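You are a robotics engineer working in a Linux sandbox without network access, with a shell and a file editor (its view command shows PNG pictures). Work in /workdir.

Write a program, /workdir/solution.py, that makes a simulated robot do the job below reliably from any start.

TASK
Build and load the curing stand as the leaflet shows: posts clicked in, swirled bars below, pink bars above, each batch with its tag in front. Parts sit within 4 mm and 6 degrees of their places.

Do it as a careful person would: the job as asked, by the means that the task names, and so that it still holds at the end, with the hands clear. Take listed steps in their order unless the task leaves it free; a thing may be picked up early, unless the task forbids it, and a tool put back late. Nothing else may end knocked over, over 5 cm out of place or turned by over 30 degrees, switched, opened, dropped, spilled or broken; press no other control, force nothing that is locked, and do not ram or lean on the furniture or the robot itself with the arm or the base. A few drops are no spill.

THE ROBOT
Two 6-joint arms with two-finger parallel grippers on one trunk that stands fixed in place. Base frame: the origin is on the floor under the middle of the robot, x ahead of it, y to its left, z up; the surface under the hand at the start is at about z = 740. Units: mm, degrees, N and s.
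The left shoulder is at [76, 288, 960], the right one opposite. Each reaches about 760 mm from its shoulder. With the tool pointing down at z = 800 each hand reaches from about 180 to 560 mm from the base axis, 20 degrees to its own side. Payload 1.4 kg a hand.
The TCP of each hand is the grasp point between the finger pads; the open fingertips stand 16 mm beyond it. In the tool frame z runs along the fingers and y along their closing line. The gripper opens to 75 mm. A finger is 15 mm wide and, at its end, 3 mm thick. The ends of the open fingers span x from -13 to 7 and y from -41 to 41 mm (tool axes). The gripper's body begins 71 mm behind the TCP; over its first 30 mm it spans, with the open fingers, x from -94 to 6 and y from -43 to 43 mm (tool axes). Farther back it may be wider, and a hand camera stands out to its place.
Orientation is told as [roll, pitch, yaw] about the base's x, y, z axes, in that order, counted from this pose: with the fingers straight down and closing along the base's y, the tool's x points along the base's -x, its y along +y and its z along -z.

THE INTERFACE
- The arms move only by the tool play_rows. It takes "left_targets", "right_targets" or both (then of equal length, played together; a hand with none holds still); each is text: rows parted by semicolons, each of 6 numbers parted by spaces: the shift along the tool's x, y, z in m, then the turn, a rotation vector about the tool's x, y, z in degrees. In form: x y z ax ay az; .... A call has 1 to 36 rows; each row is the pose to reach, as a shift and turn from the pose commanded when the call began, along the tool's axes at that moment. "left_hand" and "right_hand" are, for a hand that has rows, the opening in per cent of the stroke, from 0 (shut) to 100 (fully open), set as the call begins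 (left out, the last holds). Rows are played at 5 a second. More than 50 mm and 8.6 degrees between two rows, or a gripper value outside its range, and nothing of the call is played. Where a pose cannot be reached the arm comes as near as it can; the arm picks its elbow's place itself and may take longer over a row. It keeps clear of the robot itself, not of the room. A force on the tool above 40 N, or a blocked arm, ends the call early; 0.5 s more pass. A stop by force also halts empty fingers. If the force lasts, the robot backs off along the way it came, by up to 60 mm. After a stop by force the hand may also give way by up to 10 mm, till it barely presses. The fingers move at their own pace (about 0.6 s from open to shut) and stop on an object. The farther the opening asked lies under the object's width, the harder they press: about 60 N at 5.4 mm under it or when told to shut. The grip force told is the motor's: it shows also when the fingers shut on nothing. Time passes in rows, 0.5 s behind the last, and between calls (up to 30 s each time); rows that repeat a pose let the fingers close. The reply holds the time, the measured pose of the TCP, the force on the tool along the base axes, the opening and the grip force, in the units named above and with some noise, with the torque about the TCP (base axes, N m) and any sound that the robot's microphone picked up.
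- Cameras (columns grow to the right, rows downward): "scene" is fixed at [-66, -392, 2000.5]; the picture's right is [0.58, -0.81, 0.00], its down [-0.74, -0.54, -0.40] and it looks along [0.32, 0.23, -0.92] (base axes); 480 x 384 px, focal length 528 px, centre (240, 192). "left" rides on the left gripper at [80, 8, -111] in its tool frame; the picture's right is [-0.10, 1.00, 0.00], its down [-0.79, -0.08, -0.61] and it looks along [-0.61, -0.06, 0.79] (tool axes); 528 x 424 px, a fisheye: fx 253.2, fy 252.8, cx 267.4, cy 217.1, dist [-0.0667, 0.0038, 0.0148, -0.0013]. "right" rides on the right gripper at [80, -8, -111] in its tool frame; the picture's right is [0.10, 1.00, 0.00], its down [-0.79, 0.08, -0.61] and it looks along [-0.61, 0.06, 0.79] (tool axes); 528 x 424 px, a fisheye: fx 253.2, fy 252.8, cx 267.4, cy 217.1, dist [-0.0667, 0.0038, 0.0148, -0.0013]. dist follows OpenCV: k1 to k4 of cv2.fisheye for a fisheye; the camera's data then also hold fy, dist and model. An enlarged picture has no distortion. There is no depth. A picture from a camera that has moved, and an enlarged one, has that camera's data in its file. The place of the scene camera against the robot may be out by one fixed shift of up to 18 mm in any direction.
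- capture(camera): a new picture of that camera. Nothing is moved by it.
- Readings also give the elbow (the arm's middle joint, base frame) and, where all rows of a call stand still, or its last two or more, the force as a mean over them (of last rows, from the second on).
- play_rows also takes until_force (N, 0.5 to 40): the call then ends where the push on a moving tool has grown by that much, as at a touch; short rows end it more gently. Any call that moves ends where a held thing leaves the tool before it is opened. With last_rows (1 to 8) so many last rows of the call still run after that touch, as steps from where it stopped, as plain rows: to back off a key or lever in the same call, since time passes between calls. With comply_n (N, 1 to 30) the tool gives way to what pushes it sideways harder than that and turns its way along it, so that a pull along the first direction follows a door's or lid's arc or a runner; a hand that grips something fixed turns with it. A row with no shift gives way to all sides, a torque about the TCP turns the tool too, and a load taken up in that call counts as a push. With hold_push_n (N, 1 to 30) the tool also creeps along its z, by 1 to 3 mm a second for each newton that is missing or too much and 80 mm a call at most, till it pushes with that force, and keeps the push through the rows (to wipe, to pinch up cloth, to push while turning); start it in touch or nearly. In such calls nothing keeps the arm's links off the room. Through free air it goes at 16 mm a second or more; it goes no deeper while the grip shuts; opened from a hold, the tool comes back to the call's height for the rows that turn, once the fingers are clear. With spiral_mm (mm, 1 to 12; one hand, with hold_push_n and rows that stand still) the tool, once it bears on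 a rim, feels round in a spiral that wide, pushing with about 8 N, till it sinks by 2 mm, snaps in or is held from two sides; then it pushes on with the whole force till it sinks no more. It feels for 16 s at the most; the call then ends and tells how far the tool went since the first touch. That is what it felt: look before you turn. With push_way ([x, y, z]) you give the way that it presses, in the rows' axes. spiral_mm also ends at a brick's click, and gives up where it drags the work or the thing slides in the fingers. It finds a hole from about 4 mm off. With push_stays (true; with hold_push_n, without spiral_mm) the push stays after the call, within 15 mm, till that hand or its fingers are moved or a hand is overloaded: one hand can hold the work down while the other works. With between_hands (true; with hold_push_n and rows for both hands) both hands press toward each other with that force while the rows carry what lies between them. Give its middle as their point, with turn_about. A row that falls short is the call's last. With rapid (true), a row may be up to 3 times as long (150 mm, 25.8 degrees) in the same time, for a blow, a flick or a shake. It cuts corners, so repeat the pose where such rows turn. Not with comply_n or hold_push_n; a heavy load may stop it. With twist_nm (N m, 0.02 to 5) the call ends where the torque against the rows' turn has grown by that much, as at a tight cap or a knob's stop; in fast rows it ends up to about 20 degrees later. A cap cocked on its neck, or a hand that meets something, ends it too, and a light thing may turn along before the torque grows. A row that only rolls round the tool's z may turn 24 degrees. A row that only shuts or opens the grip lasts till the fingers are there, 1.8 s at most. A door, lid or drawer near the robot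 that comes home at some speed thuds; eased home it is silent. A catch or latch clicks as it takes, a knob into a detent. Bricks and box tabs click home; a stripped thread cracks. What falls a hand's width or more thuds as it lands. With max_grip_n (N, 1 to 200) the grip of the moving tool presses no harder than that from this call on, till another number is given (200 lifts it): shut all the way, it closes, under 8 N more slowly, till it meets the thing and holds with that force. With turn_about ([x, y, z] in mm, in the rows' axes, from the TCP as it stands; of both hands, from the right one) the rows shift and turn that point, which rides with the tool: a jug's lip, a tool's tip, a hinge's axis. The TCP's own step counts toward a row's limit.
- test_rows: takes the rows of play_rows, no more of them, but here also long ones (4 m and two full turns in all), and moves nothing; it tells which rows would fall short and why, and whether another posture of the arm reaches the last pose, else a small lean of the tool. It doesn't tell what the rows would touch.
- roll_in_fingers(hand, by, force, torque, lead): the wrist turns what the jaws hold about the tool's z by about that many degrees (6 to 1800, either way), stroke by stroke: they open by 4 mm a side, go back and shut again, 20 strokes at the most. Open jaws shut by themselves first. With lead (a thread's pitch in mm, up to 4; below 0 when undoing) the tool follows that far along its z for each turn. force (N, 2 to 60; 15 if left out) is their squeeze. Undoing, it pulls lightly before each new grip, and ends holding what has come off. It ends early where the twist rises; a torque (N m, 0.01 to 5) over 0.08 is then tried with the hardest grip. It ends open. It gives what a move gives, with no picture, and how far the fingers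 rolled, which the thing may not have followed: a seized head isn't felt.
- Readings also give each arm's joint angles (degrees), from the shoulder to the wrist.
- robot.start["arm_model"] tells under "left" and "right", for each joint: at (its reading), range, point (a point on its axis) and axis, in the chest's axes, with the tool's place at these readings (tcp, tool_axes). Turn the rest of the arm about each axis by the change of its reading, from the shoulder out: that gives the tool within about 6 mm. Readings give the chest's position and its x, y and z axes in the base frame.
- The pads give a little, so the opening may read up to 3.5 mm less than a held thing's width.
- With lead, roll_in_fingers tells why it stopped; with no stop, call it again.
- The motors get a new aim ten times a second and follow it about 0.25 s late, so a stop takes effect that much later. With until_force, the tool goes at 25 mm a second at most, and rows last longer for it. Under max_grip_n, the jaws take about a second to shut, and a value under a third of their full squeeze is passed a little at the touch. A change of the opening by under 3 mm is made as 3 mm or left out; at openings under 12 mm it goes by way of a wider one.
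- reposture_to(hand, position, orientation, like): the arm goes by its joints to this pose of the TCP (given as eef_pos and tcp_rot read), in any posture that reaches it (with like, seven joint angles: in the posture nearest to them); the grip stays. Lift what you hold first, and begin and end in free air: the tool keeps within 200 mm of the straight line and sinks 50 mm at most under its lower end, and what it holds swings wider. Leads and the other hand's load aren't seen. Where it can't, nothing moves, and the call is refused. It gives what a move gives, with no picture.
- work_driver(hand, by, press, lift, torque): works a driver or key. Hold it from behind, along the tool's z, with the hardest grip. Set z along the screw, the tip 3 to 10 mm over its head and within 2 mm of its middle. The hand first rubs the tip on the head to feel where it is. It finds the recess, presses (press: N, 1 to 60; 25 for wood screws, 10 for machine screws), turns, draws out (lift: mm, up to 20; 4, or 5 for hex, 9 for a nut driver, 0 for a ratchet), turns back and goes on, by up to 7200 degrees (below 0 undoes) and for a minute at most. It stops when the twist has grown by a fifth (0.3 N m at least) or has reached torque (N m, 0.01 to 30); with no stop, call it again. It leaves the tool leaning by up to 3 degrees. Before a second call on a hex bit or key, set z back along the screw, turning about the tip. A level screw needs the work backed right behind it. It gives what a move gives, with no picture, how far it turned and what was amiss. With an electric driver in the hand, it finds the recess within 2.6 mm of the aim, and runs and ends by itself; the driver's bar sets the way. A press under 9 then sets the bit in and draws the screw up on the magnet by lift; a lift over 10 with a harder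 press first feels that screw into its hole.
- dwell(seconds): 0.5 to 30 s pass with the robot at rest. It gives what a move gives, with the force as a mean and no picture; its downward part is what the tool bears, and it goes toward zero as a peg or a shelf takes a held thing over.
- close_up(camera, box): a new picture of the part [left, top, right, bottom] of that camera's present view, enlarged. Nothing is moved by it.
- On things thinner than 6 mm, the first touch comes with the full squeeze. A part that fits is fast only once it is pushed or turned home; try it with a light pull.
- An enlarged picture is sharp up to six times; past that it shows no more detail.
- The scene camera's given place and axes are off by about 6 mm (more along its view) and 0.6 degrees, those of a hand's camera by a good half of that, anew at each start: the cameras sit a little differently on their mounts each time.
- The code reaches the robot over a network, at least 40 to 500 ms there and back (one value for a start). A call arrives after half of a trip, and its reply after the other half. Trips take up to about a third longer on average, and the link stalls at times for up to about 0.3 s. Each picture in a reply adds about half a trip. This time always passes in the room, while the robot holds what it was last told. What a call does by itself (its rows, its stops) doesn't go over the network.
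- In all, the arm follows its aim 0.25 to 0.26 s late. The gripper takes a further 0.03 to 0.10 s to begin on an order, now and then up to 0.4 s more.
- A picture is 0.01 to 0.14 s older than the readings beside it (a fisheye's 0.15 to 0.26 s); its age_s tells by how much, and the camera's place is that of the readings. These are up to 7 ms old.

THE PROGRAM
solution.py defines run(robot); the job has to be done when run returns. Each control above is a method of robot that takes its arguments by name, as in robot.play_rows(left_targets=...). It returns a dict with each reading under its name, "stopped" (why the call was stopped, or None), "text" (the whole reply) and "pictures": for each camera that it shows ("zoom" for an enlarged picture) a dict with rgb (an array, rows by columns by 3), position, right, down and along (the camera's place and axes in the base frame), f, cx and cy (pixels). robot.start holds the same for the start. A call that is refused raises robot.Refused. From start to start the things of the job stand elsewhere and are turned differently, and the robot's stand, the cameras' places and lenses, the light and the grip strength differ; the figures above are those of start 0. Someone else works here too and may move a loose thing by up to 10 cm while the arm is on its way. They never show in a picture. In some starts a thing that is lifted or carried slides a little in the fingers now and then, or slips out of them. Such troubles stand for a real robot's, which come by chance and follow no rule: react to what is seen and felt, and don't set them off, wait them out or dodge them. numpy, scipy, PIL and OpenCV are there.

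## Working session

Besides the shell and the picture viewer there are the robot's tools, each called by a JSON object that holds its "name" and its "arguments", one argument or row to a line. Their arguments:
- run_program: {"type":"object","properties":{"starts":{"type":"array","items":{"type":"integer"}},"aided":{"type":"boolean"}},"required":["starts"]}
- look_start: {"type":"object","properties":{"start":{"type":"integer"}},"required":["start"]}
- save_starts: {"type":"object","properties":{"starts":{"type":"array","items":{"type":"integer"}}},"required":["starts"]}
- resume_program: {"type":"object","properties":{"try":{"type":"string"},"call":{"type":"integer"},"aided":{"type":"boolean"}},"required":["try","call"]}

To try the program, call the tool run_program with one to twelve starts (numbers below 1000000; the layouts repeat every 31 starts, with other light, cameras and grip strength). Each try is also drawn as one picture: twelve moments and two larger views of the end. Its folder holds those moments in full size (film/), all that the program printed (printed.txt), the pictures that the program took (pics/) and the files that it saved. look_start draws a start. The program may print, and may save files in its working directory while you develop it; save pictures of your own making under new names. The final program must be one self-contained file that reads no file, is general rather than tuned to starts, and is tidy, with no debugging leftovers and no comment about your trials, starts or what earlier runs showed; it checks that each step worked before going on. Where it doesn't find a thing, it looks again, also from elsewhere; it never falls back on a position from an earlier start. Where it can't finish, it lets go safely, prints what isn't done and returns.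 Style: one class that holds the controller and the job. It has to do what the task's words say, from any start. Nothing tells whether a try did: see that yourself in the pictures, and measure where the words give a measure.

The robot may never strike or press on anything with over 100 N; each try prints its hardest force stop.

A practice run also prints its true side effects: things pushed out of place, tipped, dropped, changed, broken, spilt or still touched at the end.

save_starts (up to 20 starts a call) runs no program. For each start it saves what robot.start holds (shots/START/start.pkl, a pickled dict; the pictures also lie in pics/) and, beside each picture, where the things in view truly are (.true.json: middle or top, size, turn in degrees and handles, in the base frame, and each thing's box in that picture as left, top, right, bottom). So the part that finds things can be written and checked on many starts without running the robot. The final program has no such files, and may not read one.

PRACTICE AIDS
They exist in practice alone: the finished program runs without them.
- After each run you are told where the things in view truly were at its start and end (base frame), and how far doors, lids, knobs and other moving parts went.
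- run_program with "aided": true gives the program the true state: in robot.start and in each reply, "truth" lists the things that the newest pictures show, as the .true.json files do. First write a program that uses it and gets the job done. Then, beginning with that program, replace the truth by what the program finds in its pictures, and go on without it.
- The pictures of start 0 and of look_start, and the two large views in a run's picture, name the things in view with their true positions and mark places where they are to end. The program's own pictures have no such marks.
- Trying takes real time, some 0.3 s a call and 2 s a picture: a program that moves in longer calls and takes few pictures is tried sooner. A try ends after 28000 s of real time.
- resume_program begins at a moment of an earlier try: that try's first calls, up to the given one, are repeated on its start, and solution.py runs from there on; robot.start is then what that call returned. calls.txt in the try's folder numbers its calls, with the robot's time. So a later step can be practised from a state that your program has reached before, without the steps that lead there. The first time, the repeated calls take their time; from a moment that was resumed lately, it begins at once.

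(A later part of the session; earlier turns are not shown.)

View /workdir/v/m.jpg

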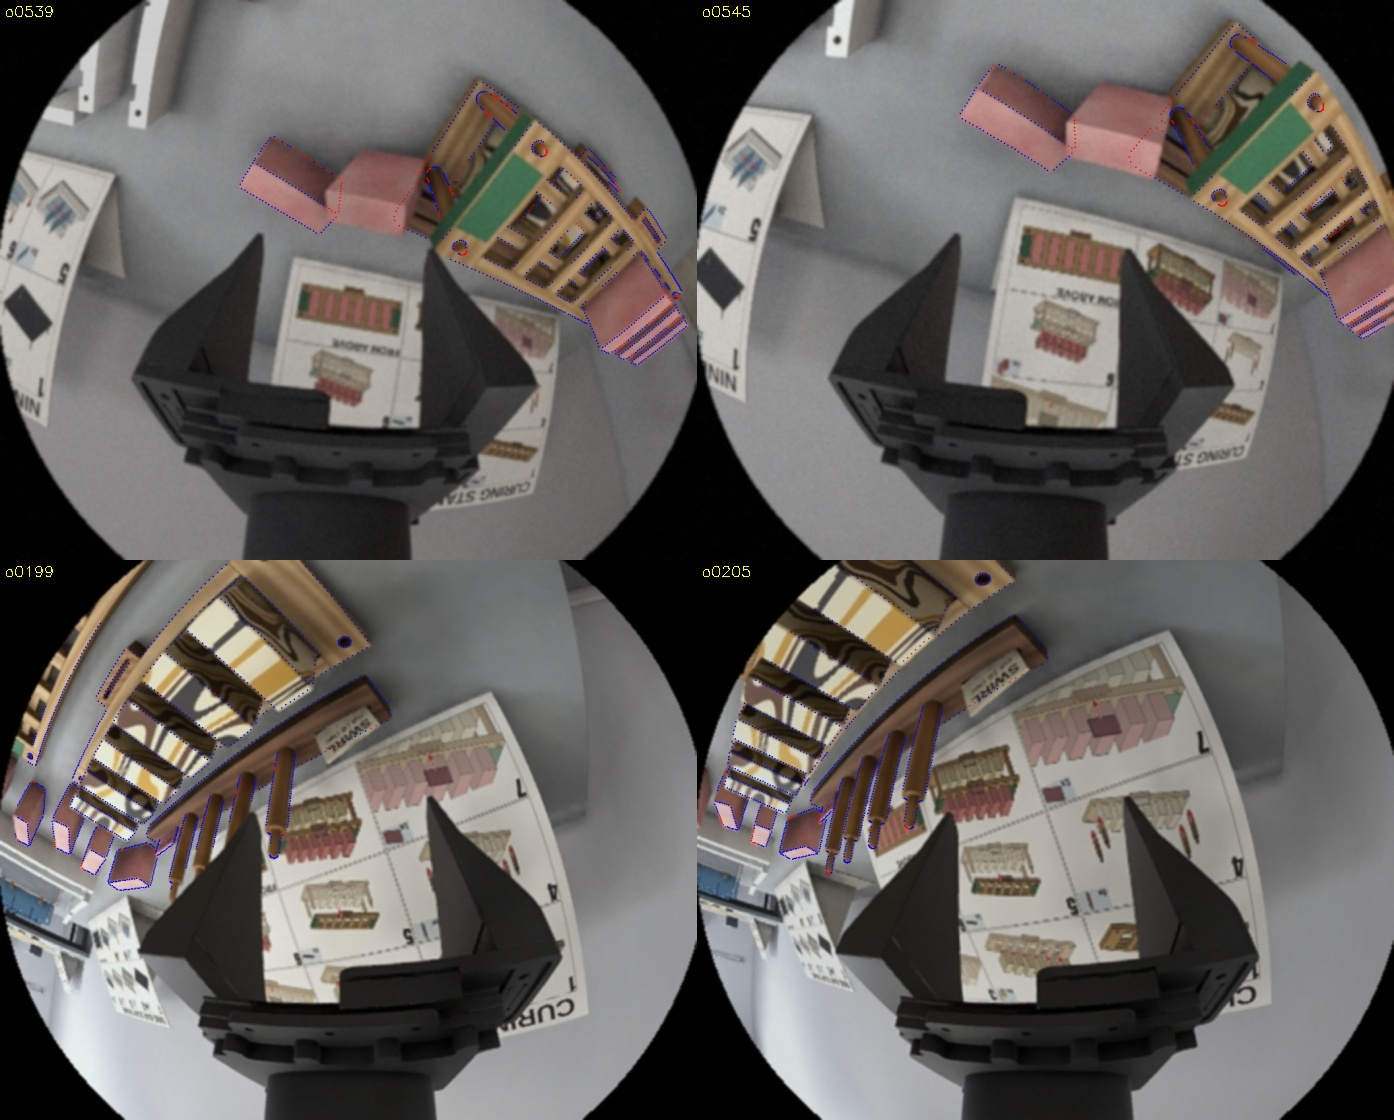

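```bash
cd /workdir && wc -l parts/*.py core.py && cat parts/a_geometry.py parts/b_models.py
```

```text
   133 parts/a_geometry.py
   326 parts/b_models.py
   422 parts/c_seeing.py
   239 parts/d_moving.py
   148 parts/e_job.py
   483 parts/f_job.py
  1751 core.py
  3502 total
"""Builds and loads the soap curing stand in the leaflet's order.

The hand cameras fit outline models of the parts.  A Kalman filter learns from these fits how far
each arm truly is from its readings, and every part is steered to its seat by sight.
Units are mm, degrees and N; poses are 4 x 4 matrices in the base frame.
"""
import re
from collections import Counter
from contextlib import suppress
from functools import lru_cache
from itertools import islice, product
from types import SimpleNamespace as Bag

import cv2
import numpy as np
from scipy.spatial.transform import Rotation

TABLE = 740.0
SIDE = {'left': 1, 'right': -1}
DOWN = np.diag([-1.0, 1.0, -1.0])
JOINT_LOW, JOINT_HIGH = np.array([-120, -60, 21, -86, -84, -115]), np.array([120, 110, 165, 86, 84, 115])


# ---------------------------------------------------------------- poses and arm geometry

def rx(a):
    c, s = np.cos(np.radians(a)), np.sin(np.radians(a))
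    return np.array([[1, 0, 0], [0, c, -s], [0, s, c]])


def ry(a):
    c, s = np.cos(np.radians(a)), np.sin(np.radians(a))
    return np.array([[c, 0, s], [0, 1, 0], [-s, 0, c]])


def rz(a):
    c, s = np.cos(np.radians(a)), np.sin(np.radians(a))
    return np.array([[c, -s, 0], [s, c, 0], [0, 0, 1]])


def pose(p=(0, 0, 0), R=np.eye(3)):
    T = np.eye(4)
    T[:3, :3], T[:3, 3] = R, p
    return T


def inv(T):
    return pose(-T[:3, :3].T @ T[:3, 3], T[:3, :3].T)


def apply(T, points):
    return np.asarray(points, float) @ T[:3, :3].T + T[:3, 3]


def nudged(T, step):
    """T shifted, and turned about its own origin, by a step given in the outer frame's axes."""
    return pose(T[:3, 3] + step[:3], Rotation.from_rotvec(step[3:], degrees=True).as_matrix() @ T[:3, :3])


def offset(A, B):
    """The step that nudges A to B."""
    return np.r_[B[:3, 3] - A[:3, 3], Rotation.from_matrix(B[:3, :3] @ A[:3, :3].T).as_rotvec(degrees=True)]


def riding(arm):
    """The matrix that turns a body's step into the step of a point at arm from its origin."""
    rows = np.eye(6)
    rows[:3, 3:] = np.radians(np.cross(arm, np.eye(3)))
    return rows


def raised(T, height):
    return pose((0, 0, height)) @ T


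def heading(T):
    return np.degrees(np.arctan2(T[1, 0], T[0, 0]))


def unit(v):
    return v / (np.linalg.norm(v, axis=-1, keepdims=True) + 1e-12)


def tool_turn(yaw=0.0, tilt=0.0):
    """Fingers down, then swung ahead by tilt about their closing line, then turned by yaw."""
    return rz(yaw) @ ry(-tilt) @ DOWN


def shoulder(hand):
    return np.array([60.0, 300.0 * SIDE[hand], 960.0])


def chain(hand, q):
    """The tool's pose and the Jacobian (mm and degrees per degree) at the six joint angles q."""
    A = rz(q[0])
    B = A @ ry(q[1])
    C = B @ ry(q[2] - 90)
    D = C @ ry(q[3] - 90)
    R = D @ rx(q[4]) @ rz(q[5]) @ DOWN
    links = [shoulder(hand), A @ [20, 0, 0], B @ [0, 0, 264], C @ [245, 0, 60], D @ [0, 0, -74], np.zeros(3)]
    points = np.cumsum(links, 0)
    tcp = points[-1] + R @ [44, 0, 166.3]
    axes = np.array([A[:, 2], A[:, 1], A[:, 1], A[:, 1], D[:, 0], -R[:, 2]])
    return pose(tcp, R), np.c_[np.radians(np.cross(axes, tcp - points)), axes].T


def joints(hand, T, least_bend=0.0):
    """The joint angles that bring the tool to T, or as near as an arm with that bend at the elbow comes."""
    R = T[:3, :3]
    wrist = T[:3, 3] - R @ [44, 0, 166.3] - shoulder(hand)
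    swing = np.degrees(np.arctan2(wrist[1], wrist[0]))
    M = rz(-swing) @ R @ DOWN
    pitch = np.degrees(np.arctan2(M[0, 2], M[2, 2]))
    v = rz(-swing) @ wrist + ry(pitch) @ [0, 0, 74] - [20, 0, 0]
    upper, fore = 264.0, np.hypot(245, 60)
    bend = np.arccos(np.clip((v[0] ** 2 + v[2] ** 2 - upper ** 2 - fore ** 2) / (2 * upper * fore), -1, 1))
    bend = max(bend, np.radians(least_bend))
    lift = np.degrees(np.arctan2(v[0], v[2]) - np.arctan2(fore * np.sin(bend), upper + fore * np.cos(bend)))
    elbow = np.degrees(bend + np.arctan2(60, 245))
    return np.array([swing, lift, elbow, pitch + 180 - lift - elbow,
                     np.degrees(np.arcsin(-M[1, 2])), np.degrees(np.arctan2(M[1, 0], M[1, 1]))])


def friction(q):
    """Degrees by which each joint trails its command; the shoulder's share grows with its load."""
    reach = 20 + 264 * np.sin(np.radians(q[1])) + 252 * np.sin(np.radians(q[1] + q[2] - 14))
    return np.array([0.36, 0.25 + 0.0026 * reach, 0.9, 0.78, 0.68, 0.6])


def joint_margin(q):
    """Degrees left to the nearest end of a joint's useful range; a nearly straight elbow counts threefold."""
    return min(((q - JOINT_LOW) / [1, 1, 3, 1, 1, 1]).min(), (JOINT_HIGH - q).min())


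# ---------------------------------------------------------------- shapes of the parts

# Weights under which an outline is a step down from inside to outside: for red, green, blue and for a step of any colour.
WOOD, DARK_WOOD, PINK = (1.2, 0.3, -1.0, 0), (1.0, -0.9, -0.6, 0), (1.0, -2.0, 1.0, 0.35)
BRIGHT, DARK, ANY = (0.4, 0.4, 0.2, 0), (-0.4, -0.4, -0.2, 0), (0, 0, 0, 1.0)

# A shelf's origin is under the middle of its frame; y runs along it and the tag holder is at -x.
SHELF_TOP, POCKET_FLOOR = 17.0, 8.0
POCKETS = 48.0 * (np.arange(6) - 2.5)
HOLES = [(44.0 * i, 156.0 * j) for i in (1, -1) for j in (1, -1)]
SLOT_X, SLOT_FLOOR = -65.5, 5.0
# Bars, tags and the rack have their origin in the middle; half sizes:
BAR, TAG, RACK = np.array([41.5, 14.0, 30.0]), np.array([1.5, 25.0, 18.0]), np.array([20.0, 170.0, 9.0])
RACK_POSTS, RACK_TAGS = (-75.0, -25.0, 25.0, 75.0), (-135.0, 135.0)
# A post's origin is the middle of its lower shoulder.
POST_RADIUS, POST_BODY, PEG_RADIUS, TIP_RADIUS, PEG_UP, PEG_DOWN = 8.0, 86.0, 4.0, 3.4, 23.5, 11.0


def inside(points, T, boxes, grow=0.0):
    """Which points lie in one of the boxes of a body at T."""
    local = apply(inv(T), points)[:, None]
    return ((local > boxes[:, 0] - grow) & (local < boxes[:, 1] + grow)).all(2).any(1)


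def solids(bodies):
    """The boxes of bodies, each given as (pose, boxes), by their middles, axes and half sizes."""
    rows = [(apply(T, (low + high) / 2), T[:3, :3], (high - low) / 2) for T, boxes in bodies for low, high in boxes]
    return tuple(map(np.array, zip(*rows)))


def gap(points, obstacles, enough=20.0):
    """How far the points stay from the solids; below zero inside one."""
    middles, axes, halves = obstacles
    span = np.einsum('nij,nj->ni', np.abs(axes), halves) + enough
    near = ((middles + span > points.min(0)) & (middles - span < points.max(0))).all(1)
    if not near.any():
        return enough
    points = points[points[:, 2] < (middles + span)[near, 2].max()]
    beyond = np.abs((points - middles[near, None]) @ axes[near]) - halves[near, None]
    return np.maximum(np.maximum(beyond[..., 0], beyond[..., 1]), beyond[..., 2]).min(initial=enough)


def lattice(low, high, step):
    axes = [np.linspace(a, b, int(np.ceil((b - a) / step)) + 1) for a, b in zip(low, high)]
    return np.stack(np.meshgrid(*axes, indexing='ij'), -1).reshape(-1, 3)


def skin(low, high, step):
    points = lattice(low, high, step)
    return points[(np.isclose(points, low) | np.isclose(points, high)).any(1)]


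def line(a, b, outward, colour, step=4.0):
    """Outline samples, a row each: point, tangent, outward direction, colour weights."""
    a, b = np.array(a, float), np.array(b, float)
    n = max(1, round(np.linalg.norm(b - a) / step))
    points = a + ((np.arange(n) + 0.5) / n)[:, None] * (b - a)
    return np.c_[points, np.tile(np.r_[unit(b - a), outward, colour], (n, 1))]


def arc(centre, radius, angles, sense, colour):
    out = np.c_[np.cos(np.radians(angles)), np.sin(np.radians(angles)), 0 * angles]
    return np.c_[centre + radius * out, np.cross([0, 0, 1], out), sense * out, np.tile(colour, (len(out), 1))]


def shelf_outline(green):
    top, rows = SHELF_TOP, []
    for s in (-1, 1):
        rows += [line((57, 2 * s, top), (57, 168 * s, top), (1, 0, 0), WOOD),
                 line((-57, 36 * s, top), (-57, 168 * s, top), (-1, 0, 0), WOOD),
                 line((-72, 33 * s, top), (-59, 33 * s, top), (0, s, 0), WOOD),
                 line((-74, 0, top), (-74, 31 * s, top), (-1, 0, 0), WOOD),
                 line((SLOT_X + 2.15 * s, -24, top), (SLOT_X + 2.15 * s, 24, top), (-s, 0, 0), WOOD)]
        for a, b in ((-54, -34), (34, 54)) if green else ((-54, 54),):
            rows.append(line((a, 170 * s, top), (b, 170 * s, top), (0, s, 0), WOOD))
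        if not green:
            rows.append(line((-41, 136 * s, top), (41, 136 * s, top), (0, -s, 0), WOOD))
        for y in POCKETS:
            rows.append(line((44 * s, y - 13, top), (44 * s, y + 13, top), (-s, 0, 0), WOOD))
            rows += [line((23 * s + 6 * t, y - 10, 8), (23 * s + 6 * t, y + 10, 8), (t, 0, 0), WOOD) for t in (-1, 1)]
        for k, (a, b) in product(range(-2, 3), ((-41, -33), (-12, 12), (33, 41))):
            rows.append(line((a, 48 * k + 8 * s, 16.7), (b, 48 * k + 8 * s, 16.7), (0, s, 0), WOOD))
    rows += [arc((x, y, top), 4.8 if green else 4.4, np.arange(0.0, 360, 20), -1, WOOD) for x, y in HOLES]
    return np.vstack(rows)


def box_outline(half, eye, colour, crease, step, inset):
    """The edges of a box that show from eye, inset for their rounding; a crease steps down from the top to the side."""
    rows = []
    for along, si, sj in product(range(3), (-1, 1), (-1, 1)):
        i, j = [k for k in range(3) if k != along]
        ni, nj, t = si * np.eye(3)[i], sj * np.eye(3)[j], np.eye(3)[along]
        middle = (ni + nj) * (half - inset)
        facing = unit(eye - middle) @ np.c_[ni, nj]
        spacing = step / max(np.linalg.norm(np.cross(t, unit(eye - middle))), 0.15)
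        ends = middle - t * max(half[along] - 2, 0.5), middle + t * max(half[along] - 2, 0.5)
        if facing.min() < 0 < facing.max():
            rows.append(line(*ends, ni + nj, colour, spacing))
        elif facing.min() > 0.1 and crease is not None and j == 2:
            rows.append(line(*ends, ni - nj, crease, spacing))
    return np.vstack(rows)


def post_outline(eye):
    """Both shoulders, the sides, the flat end of the lower peg and the round end of the upper one."""
    toward, ball = np.degrees(np.arctan2(eye[1], eye[0])), np.array([0, 0, POST_BODY + PEG_UP - TIP_RADIUS])
    rows = [arc((0, 0, z), radius, toward + np.arange(-60.0, 61, 10), 1, ANY) for z, radius in ((0, POST_RADIUS), (-PEG_DOWN, PEG_RADIUS))]
    for s in (-1, 1):
        rows.append(arc((0, 0, POST_BODY), POST_RADIUS, toward + s * np.arange(130.0, 149, 3), 1, DARK))
        for radius, a, b in ((POST_RADIUS, 2, POST_BODY - 2), (PEG_RADIUS, -PEG_DOWN, -PEG_DOWN + 5), (TIP_RADIUS, POST_BODY + 6, ball[2])):
            out = rz(toward + s * np.degrees(np.arccos(min(1.0, radius / np.hypot(*eye[:2])))))[:, 0]
            rows.append(line(radius * out + [0, 0, a], radius * out + [0, 0, b], out, ANY, 2.5))
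    facing = rz(toward) @ ry(np.degrees(np.arccos(unit(eye - ball)[2])))
    return np.vstack(rows + [placed(pose(ball, facing), arc(0, TIP_RADIUS, np.arange(120.0, 241, 7.5), 1, DARK))])


def finger_outline(opening):
    rows, y = [], opening / 2
    for s in (-1, 1):
        rows += [line((6.0, s * (y + 2.45), 12), (6.3, s * (y + 6.5), -12), (0, s, 0), DARK, 1.5),
                 line((7.0, s * (y + 9.5), -22), (7.0, s * (y + 17.9), -42), (0, s, 0), DARK, 2),
                 line((-14.6, s * y, 6), (-30.4, s * y, -18), (0, -s, 0), DARK, 1.5),
                 line((4.4, s * (y + 0.7), 16), (4.4, s * (y + 2.0), 16), (0, 0, 1), DARK, 0.25)]
    return np.vstack(rows)


def hand_boxes(opening):
    """The gripper and its camera as boxes (low corner, high corner) in the tool frame."""
    steps = ((16, 0, -16, 4.5), (0, -16, -28, 7), (-16, -38, -45, 16), (-38, -50, -65, 22), (-50, -70, -94, 22))
    boxes = [((back, min(s * opening / 2, s * (opening / 2 + thick)), rear),
              (7, max(s * opening / 2, s * (opening / 2 + thick)), front))
             for front, rear, back, thick in steps for s in (-1, 1)]
    return np.array(boxes + [((-94, -45, -220), (7, 45, -60))], float)


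@lru_cache(maxsize=64)
def hand_points(opening):
    """Points on the skin of the gripper, its camera and the wrist, in the tool frame."""
    points = [skin((-94, -45, -100), (7, 45, -66), 15), skin((-80, -36, -230), (-8, 36, -110), 40),
              skin((66, -24, -130), (98, 24, -101), 13), skin((10, -15, -140), (60, 15, -110), 15)]
    for z, s in product((16, 8, 0, -10, -20, -30, -40, -50, -58), (-1, 1)):
        back = np.interp(-z, (-16, 38, 53, 58), (-9, -45, -70, -94))
        thick = np.interp(-z, (-16, 14, 50), (2.5, 6.8, 24.5))
        points += [lattice((back, s * y, z), (4.5 if z > 12 else 7, s * y, z), 10) for y in (opening / 2, opening / 2 + thick)]
    return np.vstack(points)


PAD = np.array([-5.0, 0.0, 6.0])        # the middle of the finger pads in the tool frame
# The trunk and the shoulders, which the arms keep out of by their readings.
ROBOT = solids([(np.eye(4), np.array([((-300, -440, 0), (165, 440, 857)), ((-50, 230, 856), (126, 370, 1060)),
                                      ((-50, -370, 856), (126, -230, 1060))], float))])
SHELF_BOXES = np.array(
    [((50.5 * s - 6.5, -136, 0), (50.5 * s + 6.5, 136, 17)) for s in (-1, 1)]
    + [((-57, 153 * s - 17, 0), (57, 153 * s + 17, 17)) for s in (-1, 1)]
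    + [((23 * s - 6, -136, 0), (23 * s + 6, 136, 8)) for s in (-1, 1)]
    + [((-44, 48 * k - 8, 8), (44, 48 * k + 8, 16.7)) for k in range(-2, 3)] + [((-74, -33, 0), (-57, 33, 17))], float)
SHELF_OUTLINE = {'bottom shelf': shelf_outline(False), 'green shelf': shelf_outline(True)}
BOXES = {'bottom shelf': SHELF_BOXES, 'green shelf': SHELF_BOXES, 'rack': np.array([(-RACK, RACK)]),
         'swirled bar': np.array([(-BAR, BAR)]), 'pink bar': np.array([(-BAR, BAR)]),
         'swirl tag': np.array([(-TAG, TAG)]), 'rose tag': np.array([(-TAG, TAG)]),
         'post': np.array([((-7, -7, 0), (7, 7, POST_BODY)), ((-3, -3, -PEG_DOWN), (3, 3, POST_BODY + PEG_UP))], float)}
# For finding a way a post counts as thick up to its tip, so that it cannot slip between the hand's points.
HULLS = {**BOXES, 'post': np.array([((-7.5, -7.5, 0), (7.5, 7.5, POST_BODY + PEG_UP))])}


def outline(kind, eye):
    """The outline samples of a part as seen from eye, both in the part's own frame."""
    if kind in SHELF_OUTLINE:
        return SHELF_OUTLINE[kind]
    if kind == 'post':
        return post_outline(eye)
    return box_outline(BOXES[kind][0, 1], eye, *{
        'rack': (DARK_WOOD, None, 4, 0.15), 'pink bar': (PINK, BRIGHT, 3, 0.25), 'swirled bar': (ANY, ANY, 3, 0.3),
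        'rose tag': (PINK, None, 2, 0.15), 'swirl tag': (ANY, None, 2, 0.15)}[kind])


def crosses(points, eye, boxes, grow, start=0.0):
    """Which sight lines from the points to the eye run through a box, from start mm along them on."""
    way = eye - points
    length = np.linalg.norm(way, axis=1)
    way = way / length[:, None]
    way[np.abs(way) < 1e-9] = 1e-9
    hit = np.zeros(len(points), bool)
    for low, high in boxes:
        a, b = (low - grow - points) / way, (high + grow - points) / way
        enter, leave = np.minimum(a, b).max(1), np.maximum(a, b).min(1)
        hit |= (enter < leave) & (leave > start) & (enter < length)
    return hit


# ---------------------------------------------------------------- pictures

def project(lens, X):
    """Pixels of points given in the camera's frame."""
    x, y, z = X[..., 0], X[..., 1], X[..., 2]
    if lens.get('model') == 'fisheye':
        radius = np.hypot(x, y) + 1e-9
        angle = np.arctan2(radius, z)
        scale = angle * np.polyval(np.r_[lens['dist'][::-1], 1.0], angle ** 2) / radius
    else:
        scale = 1 / np.maximum(z, 1e-3)
    return np.stack([lens['cx'] + lens['f'] * x * scale, lens['cy'] + lens.get('fy', lens['f']) * y * scale], -1) - 0.5


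def sample(image, pixels):
    pixels = np.clip(pixels, -1, 2000).astype(np.float32)
    return cv2.remap(image, pixels[..., 0], pixels[..., 1], cv2.INTER_LINEAR, borderMode=cv2.BORDER_REPLICATE)


def pixels_of(view, points):
    return project(view.lens, apply(inv(view.tool @ view.mount), points))


def in_picture(view, points):
    X = apply(inv(view.tool @ view.mount), points)
    uv = project(view.lens, X)
    height, width = view.image.shape[:2]
    return (uv > 3).all(1) & (uv < [width - 4, height - 4]).all(1) & (unit(X)[:, 2] > np.cos(np.radians(61)))


def edge_steps(view, rows, reach):
    """Scans across each outline sample (base frame), reach pixels either way at every half pixel.

    Returns the colour steps met, and how each sample's place on its scan changes with its place in space."""
    X = rows[:, :3]
    uv = pixels_of(view, X)
    slope = np.stack([pixels_of(view, X + d) - uv for d in 0.01 * np.eye(3)], 1) / 0.01
    tangent = unit(np.einsum('nk,nkp->np', rows[:, 3:6], slope))
    normal = np.c_[-tangent[:, 1], tangent[:, 0]]
    normal *= np.where(np.einsum('nk,nkp,np->n', rows[:, 6:9], slope, normal) < 0, -1, 1)[:, None]
    across = uv[:, None] + np.arange(-reach - 1, reach + 1.01, 0.5)[None, :, None] * normal[:, None]
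    profile = sum(sample(view.image, across + k * tangent[:, None]) for k in (-1, 0, 1)) / 3
    drop = profile[:, :-2] - profile[:, 2:]
    any_step = np.sqrt((drop ** 2).mean(2) + 1.5 * (drop[..., 0] - drop[..., 2]) ** 2)
    return np.einsum('nsc,nc->ns', np.dstack([drop, any_step]), rows[:, 9:]), np.einsum('nkp,np->nk', slope, normal)


def peaks(steps):
    inner = steps[:, 1:-1]
    return np.where((inner >= steps[:, :-2]) & (inner >= steps[:, 2:]), np.maximum(inner, 0), 0)


def nearest_edges(steps):
    """How many pixels each sample lies outside its edge, and a weight for that finding."""
    peak, n = peaks(steps), np.arange(len(steps))
    reach = (peak.shape[1] - 1) / 4
    s = np.linspace(-reach, reach, peak.shape[1])
    best = np.argmax(np.sqrt(peak) * np.exp(-0.4 * (s / reach) ** 2), 1)
    before, here, after = (steps[n, best + k] for k in range(3))
    error = -s[best] - 0.5 * np.clip(0.5 * (before - after) / np.minimum(before - 2 * here + after, -1e-6), -1, 1)
    return error, np.clip((peak[n, best] - 3) / 6, 0, 1) / (1 + (3 * error / reach) ** 2)


def consensus(steps, J, cov):
    """The change, of those that cov allows, which lays most samples on edges; J gives pixels per change."""
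    steps, J = steps[::len(J) // 300 + 1], J[::len(J) // 300 + 1]
    peak = peaks(steps)
    peak = np.pad(peak / (peak + 10), ((0, 0), (8, 8))).astype(np.float32)
    chance, root, n = np.random.default_rng(0), np.linalg.cholesky(cov), np.arange(len(J))
    best = np.zeros((1, len(cov)))
    for scale, blur, count in ((1.5, 5, 1500), (0.5, 4, 60), (0.25, 3, 40), (0.1, 2, 30), (0.04, 1.5, 20)):
        s = np.arange(-12, 13)
        merit = np.max([np.roll(peak, k, 1) * w for k, w in zip(s, np.exp(-0.5 * (s / blur) ** 2))], 0)
        trials = np.r_[best, best.repeat(count, 0) + scale * chance.standard_normal((count * len(best), len(cov)))]
        place = np.clip(np.round(2 * trials @ (J @ root).T).astype(int) + peak.shape[1] // 2, 0, peak.shape[1] - 1)
        score = merit[n, place].mean(1) - 0.002 * (trials ** 2).sum(1)
        best = trials[np.argsort(-score)[:16]]
    return root @ best[0]


def improvement(steps, J, prior, so_far):
    """One robust Gauss-Newton step, and the covariance that it leaves."""
    error, weight = nearest_edges(steps)
    cov = np.linalg.inv(prior + J.T @ (J * weight[:, None]))
    return -cov @ (prior @ so_far + J.T @ (weight * error)), cov


def borne_out(steps):
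    """How well each sample has an edge within about a pixel, from 0 to 1."""
    peak = peaks(steps)
    s = (np.arange(peak.shape[1]) - peak.shape[1] // 2) / 2
    return (np.clip((peak - 3) / 6, 0, 1) * np.clip(2 - np.abs(s), 0, 1)).max(1)


def lever(points, origin, gradient):
    """The gradient with respect to a step (shift and turn) of the body that carries the points."""
    return np.c_[gradient, np.radians(np.cross(points - origin, gradient))]


def placed(T, rows):
    R = T[:3, :3].T
    return np.c_[apply(T, rows[:, :3]), rows[:, 3:6] @ R, rows[:, 6:9] @ R, rows[:, 9:]]


def softened(rgb):
    return cv2.GaussianBlur(rgb.astype(np.float32), (0, 0), 0.6)


def white_balance(rgb):
    """The gains under which the grey of table and floor reads 128."""
    dots = softened(rgb)[::4, ::4].reshape(-1, 3)
    dots = dots[(dots.mean(1) > 75) & (dots.max(1) < 250)]
    grey = np.median(dots, 0)
    for _ in range(3):
        tint = np.ptp(np.log(np.maximum(dots, 1) / grey), axis=1)
        grey = np.median(dots[tint < np.median(tint)], 0)
    return (128 / grey).astype(np.float32)


def unlike_table(colours):
    """From 0 for the table's plain grey to 1 for what is coloured, dark or white."""
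    light = colours.mean(-1)
    return np.clip(np.max([np.ptp(colours, axis=-1) / (0.12 * light.clip(20)) - 0.5, (85 - light) / 20, (light - 185) / 20], 0), 0, 1)


def soap_kind(colours):
    """Which soap has a top face of these colours, if any."""
    if len(colours) < 20:
        return None
    if (colours @ PINK[:3] > 0.07 * colours.mean(1)).mean() > 0.7:
        return 'pink bar'
    if (colours @ [1, 0, -1] > 20).mean() > 0.35 and colours.mean(1).std() > 18:
        return 'swirled bar'
    return None
```

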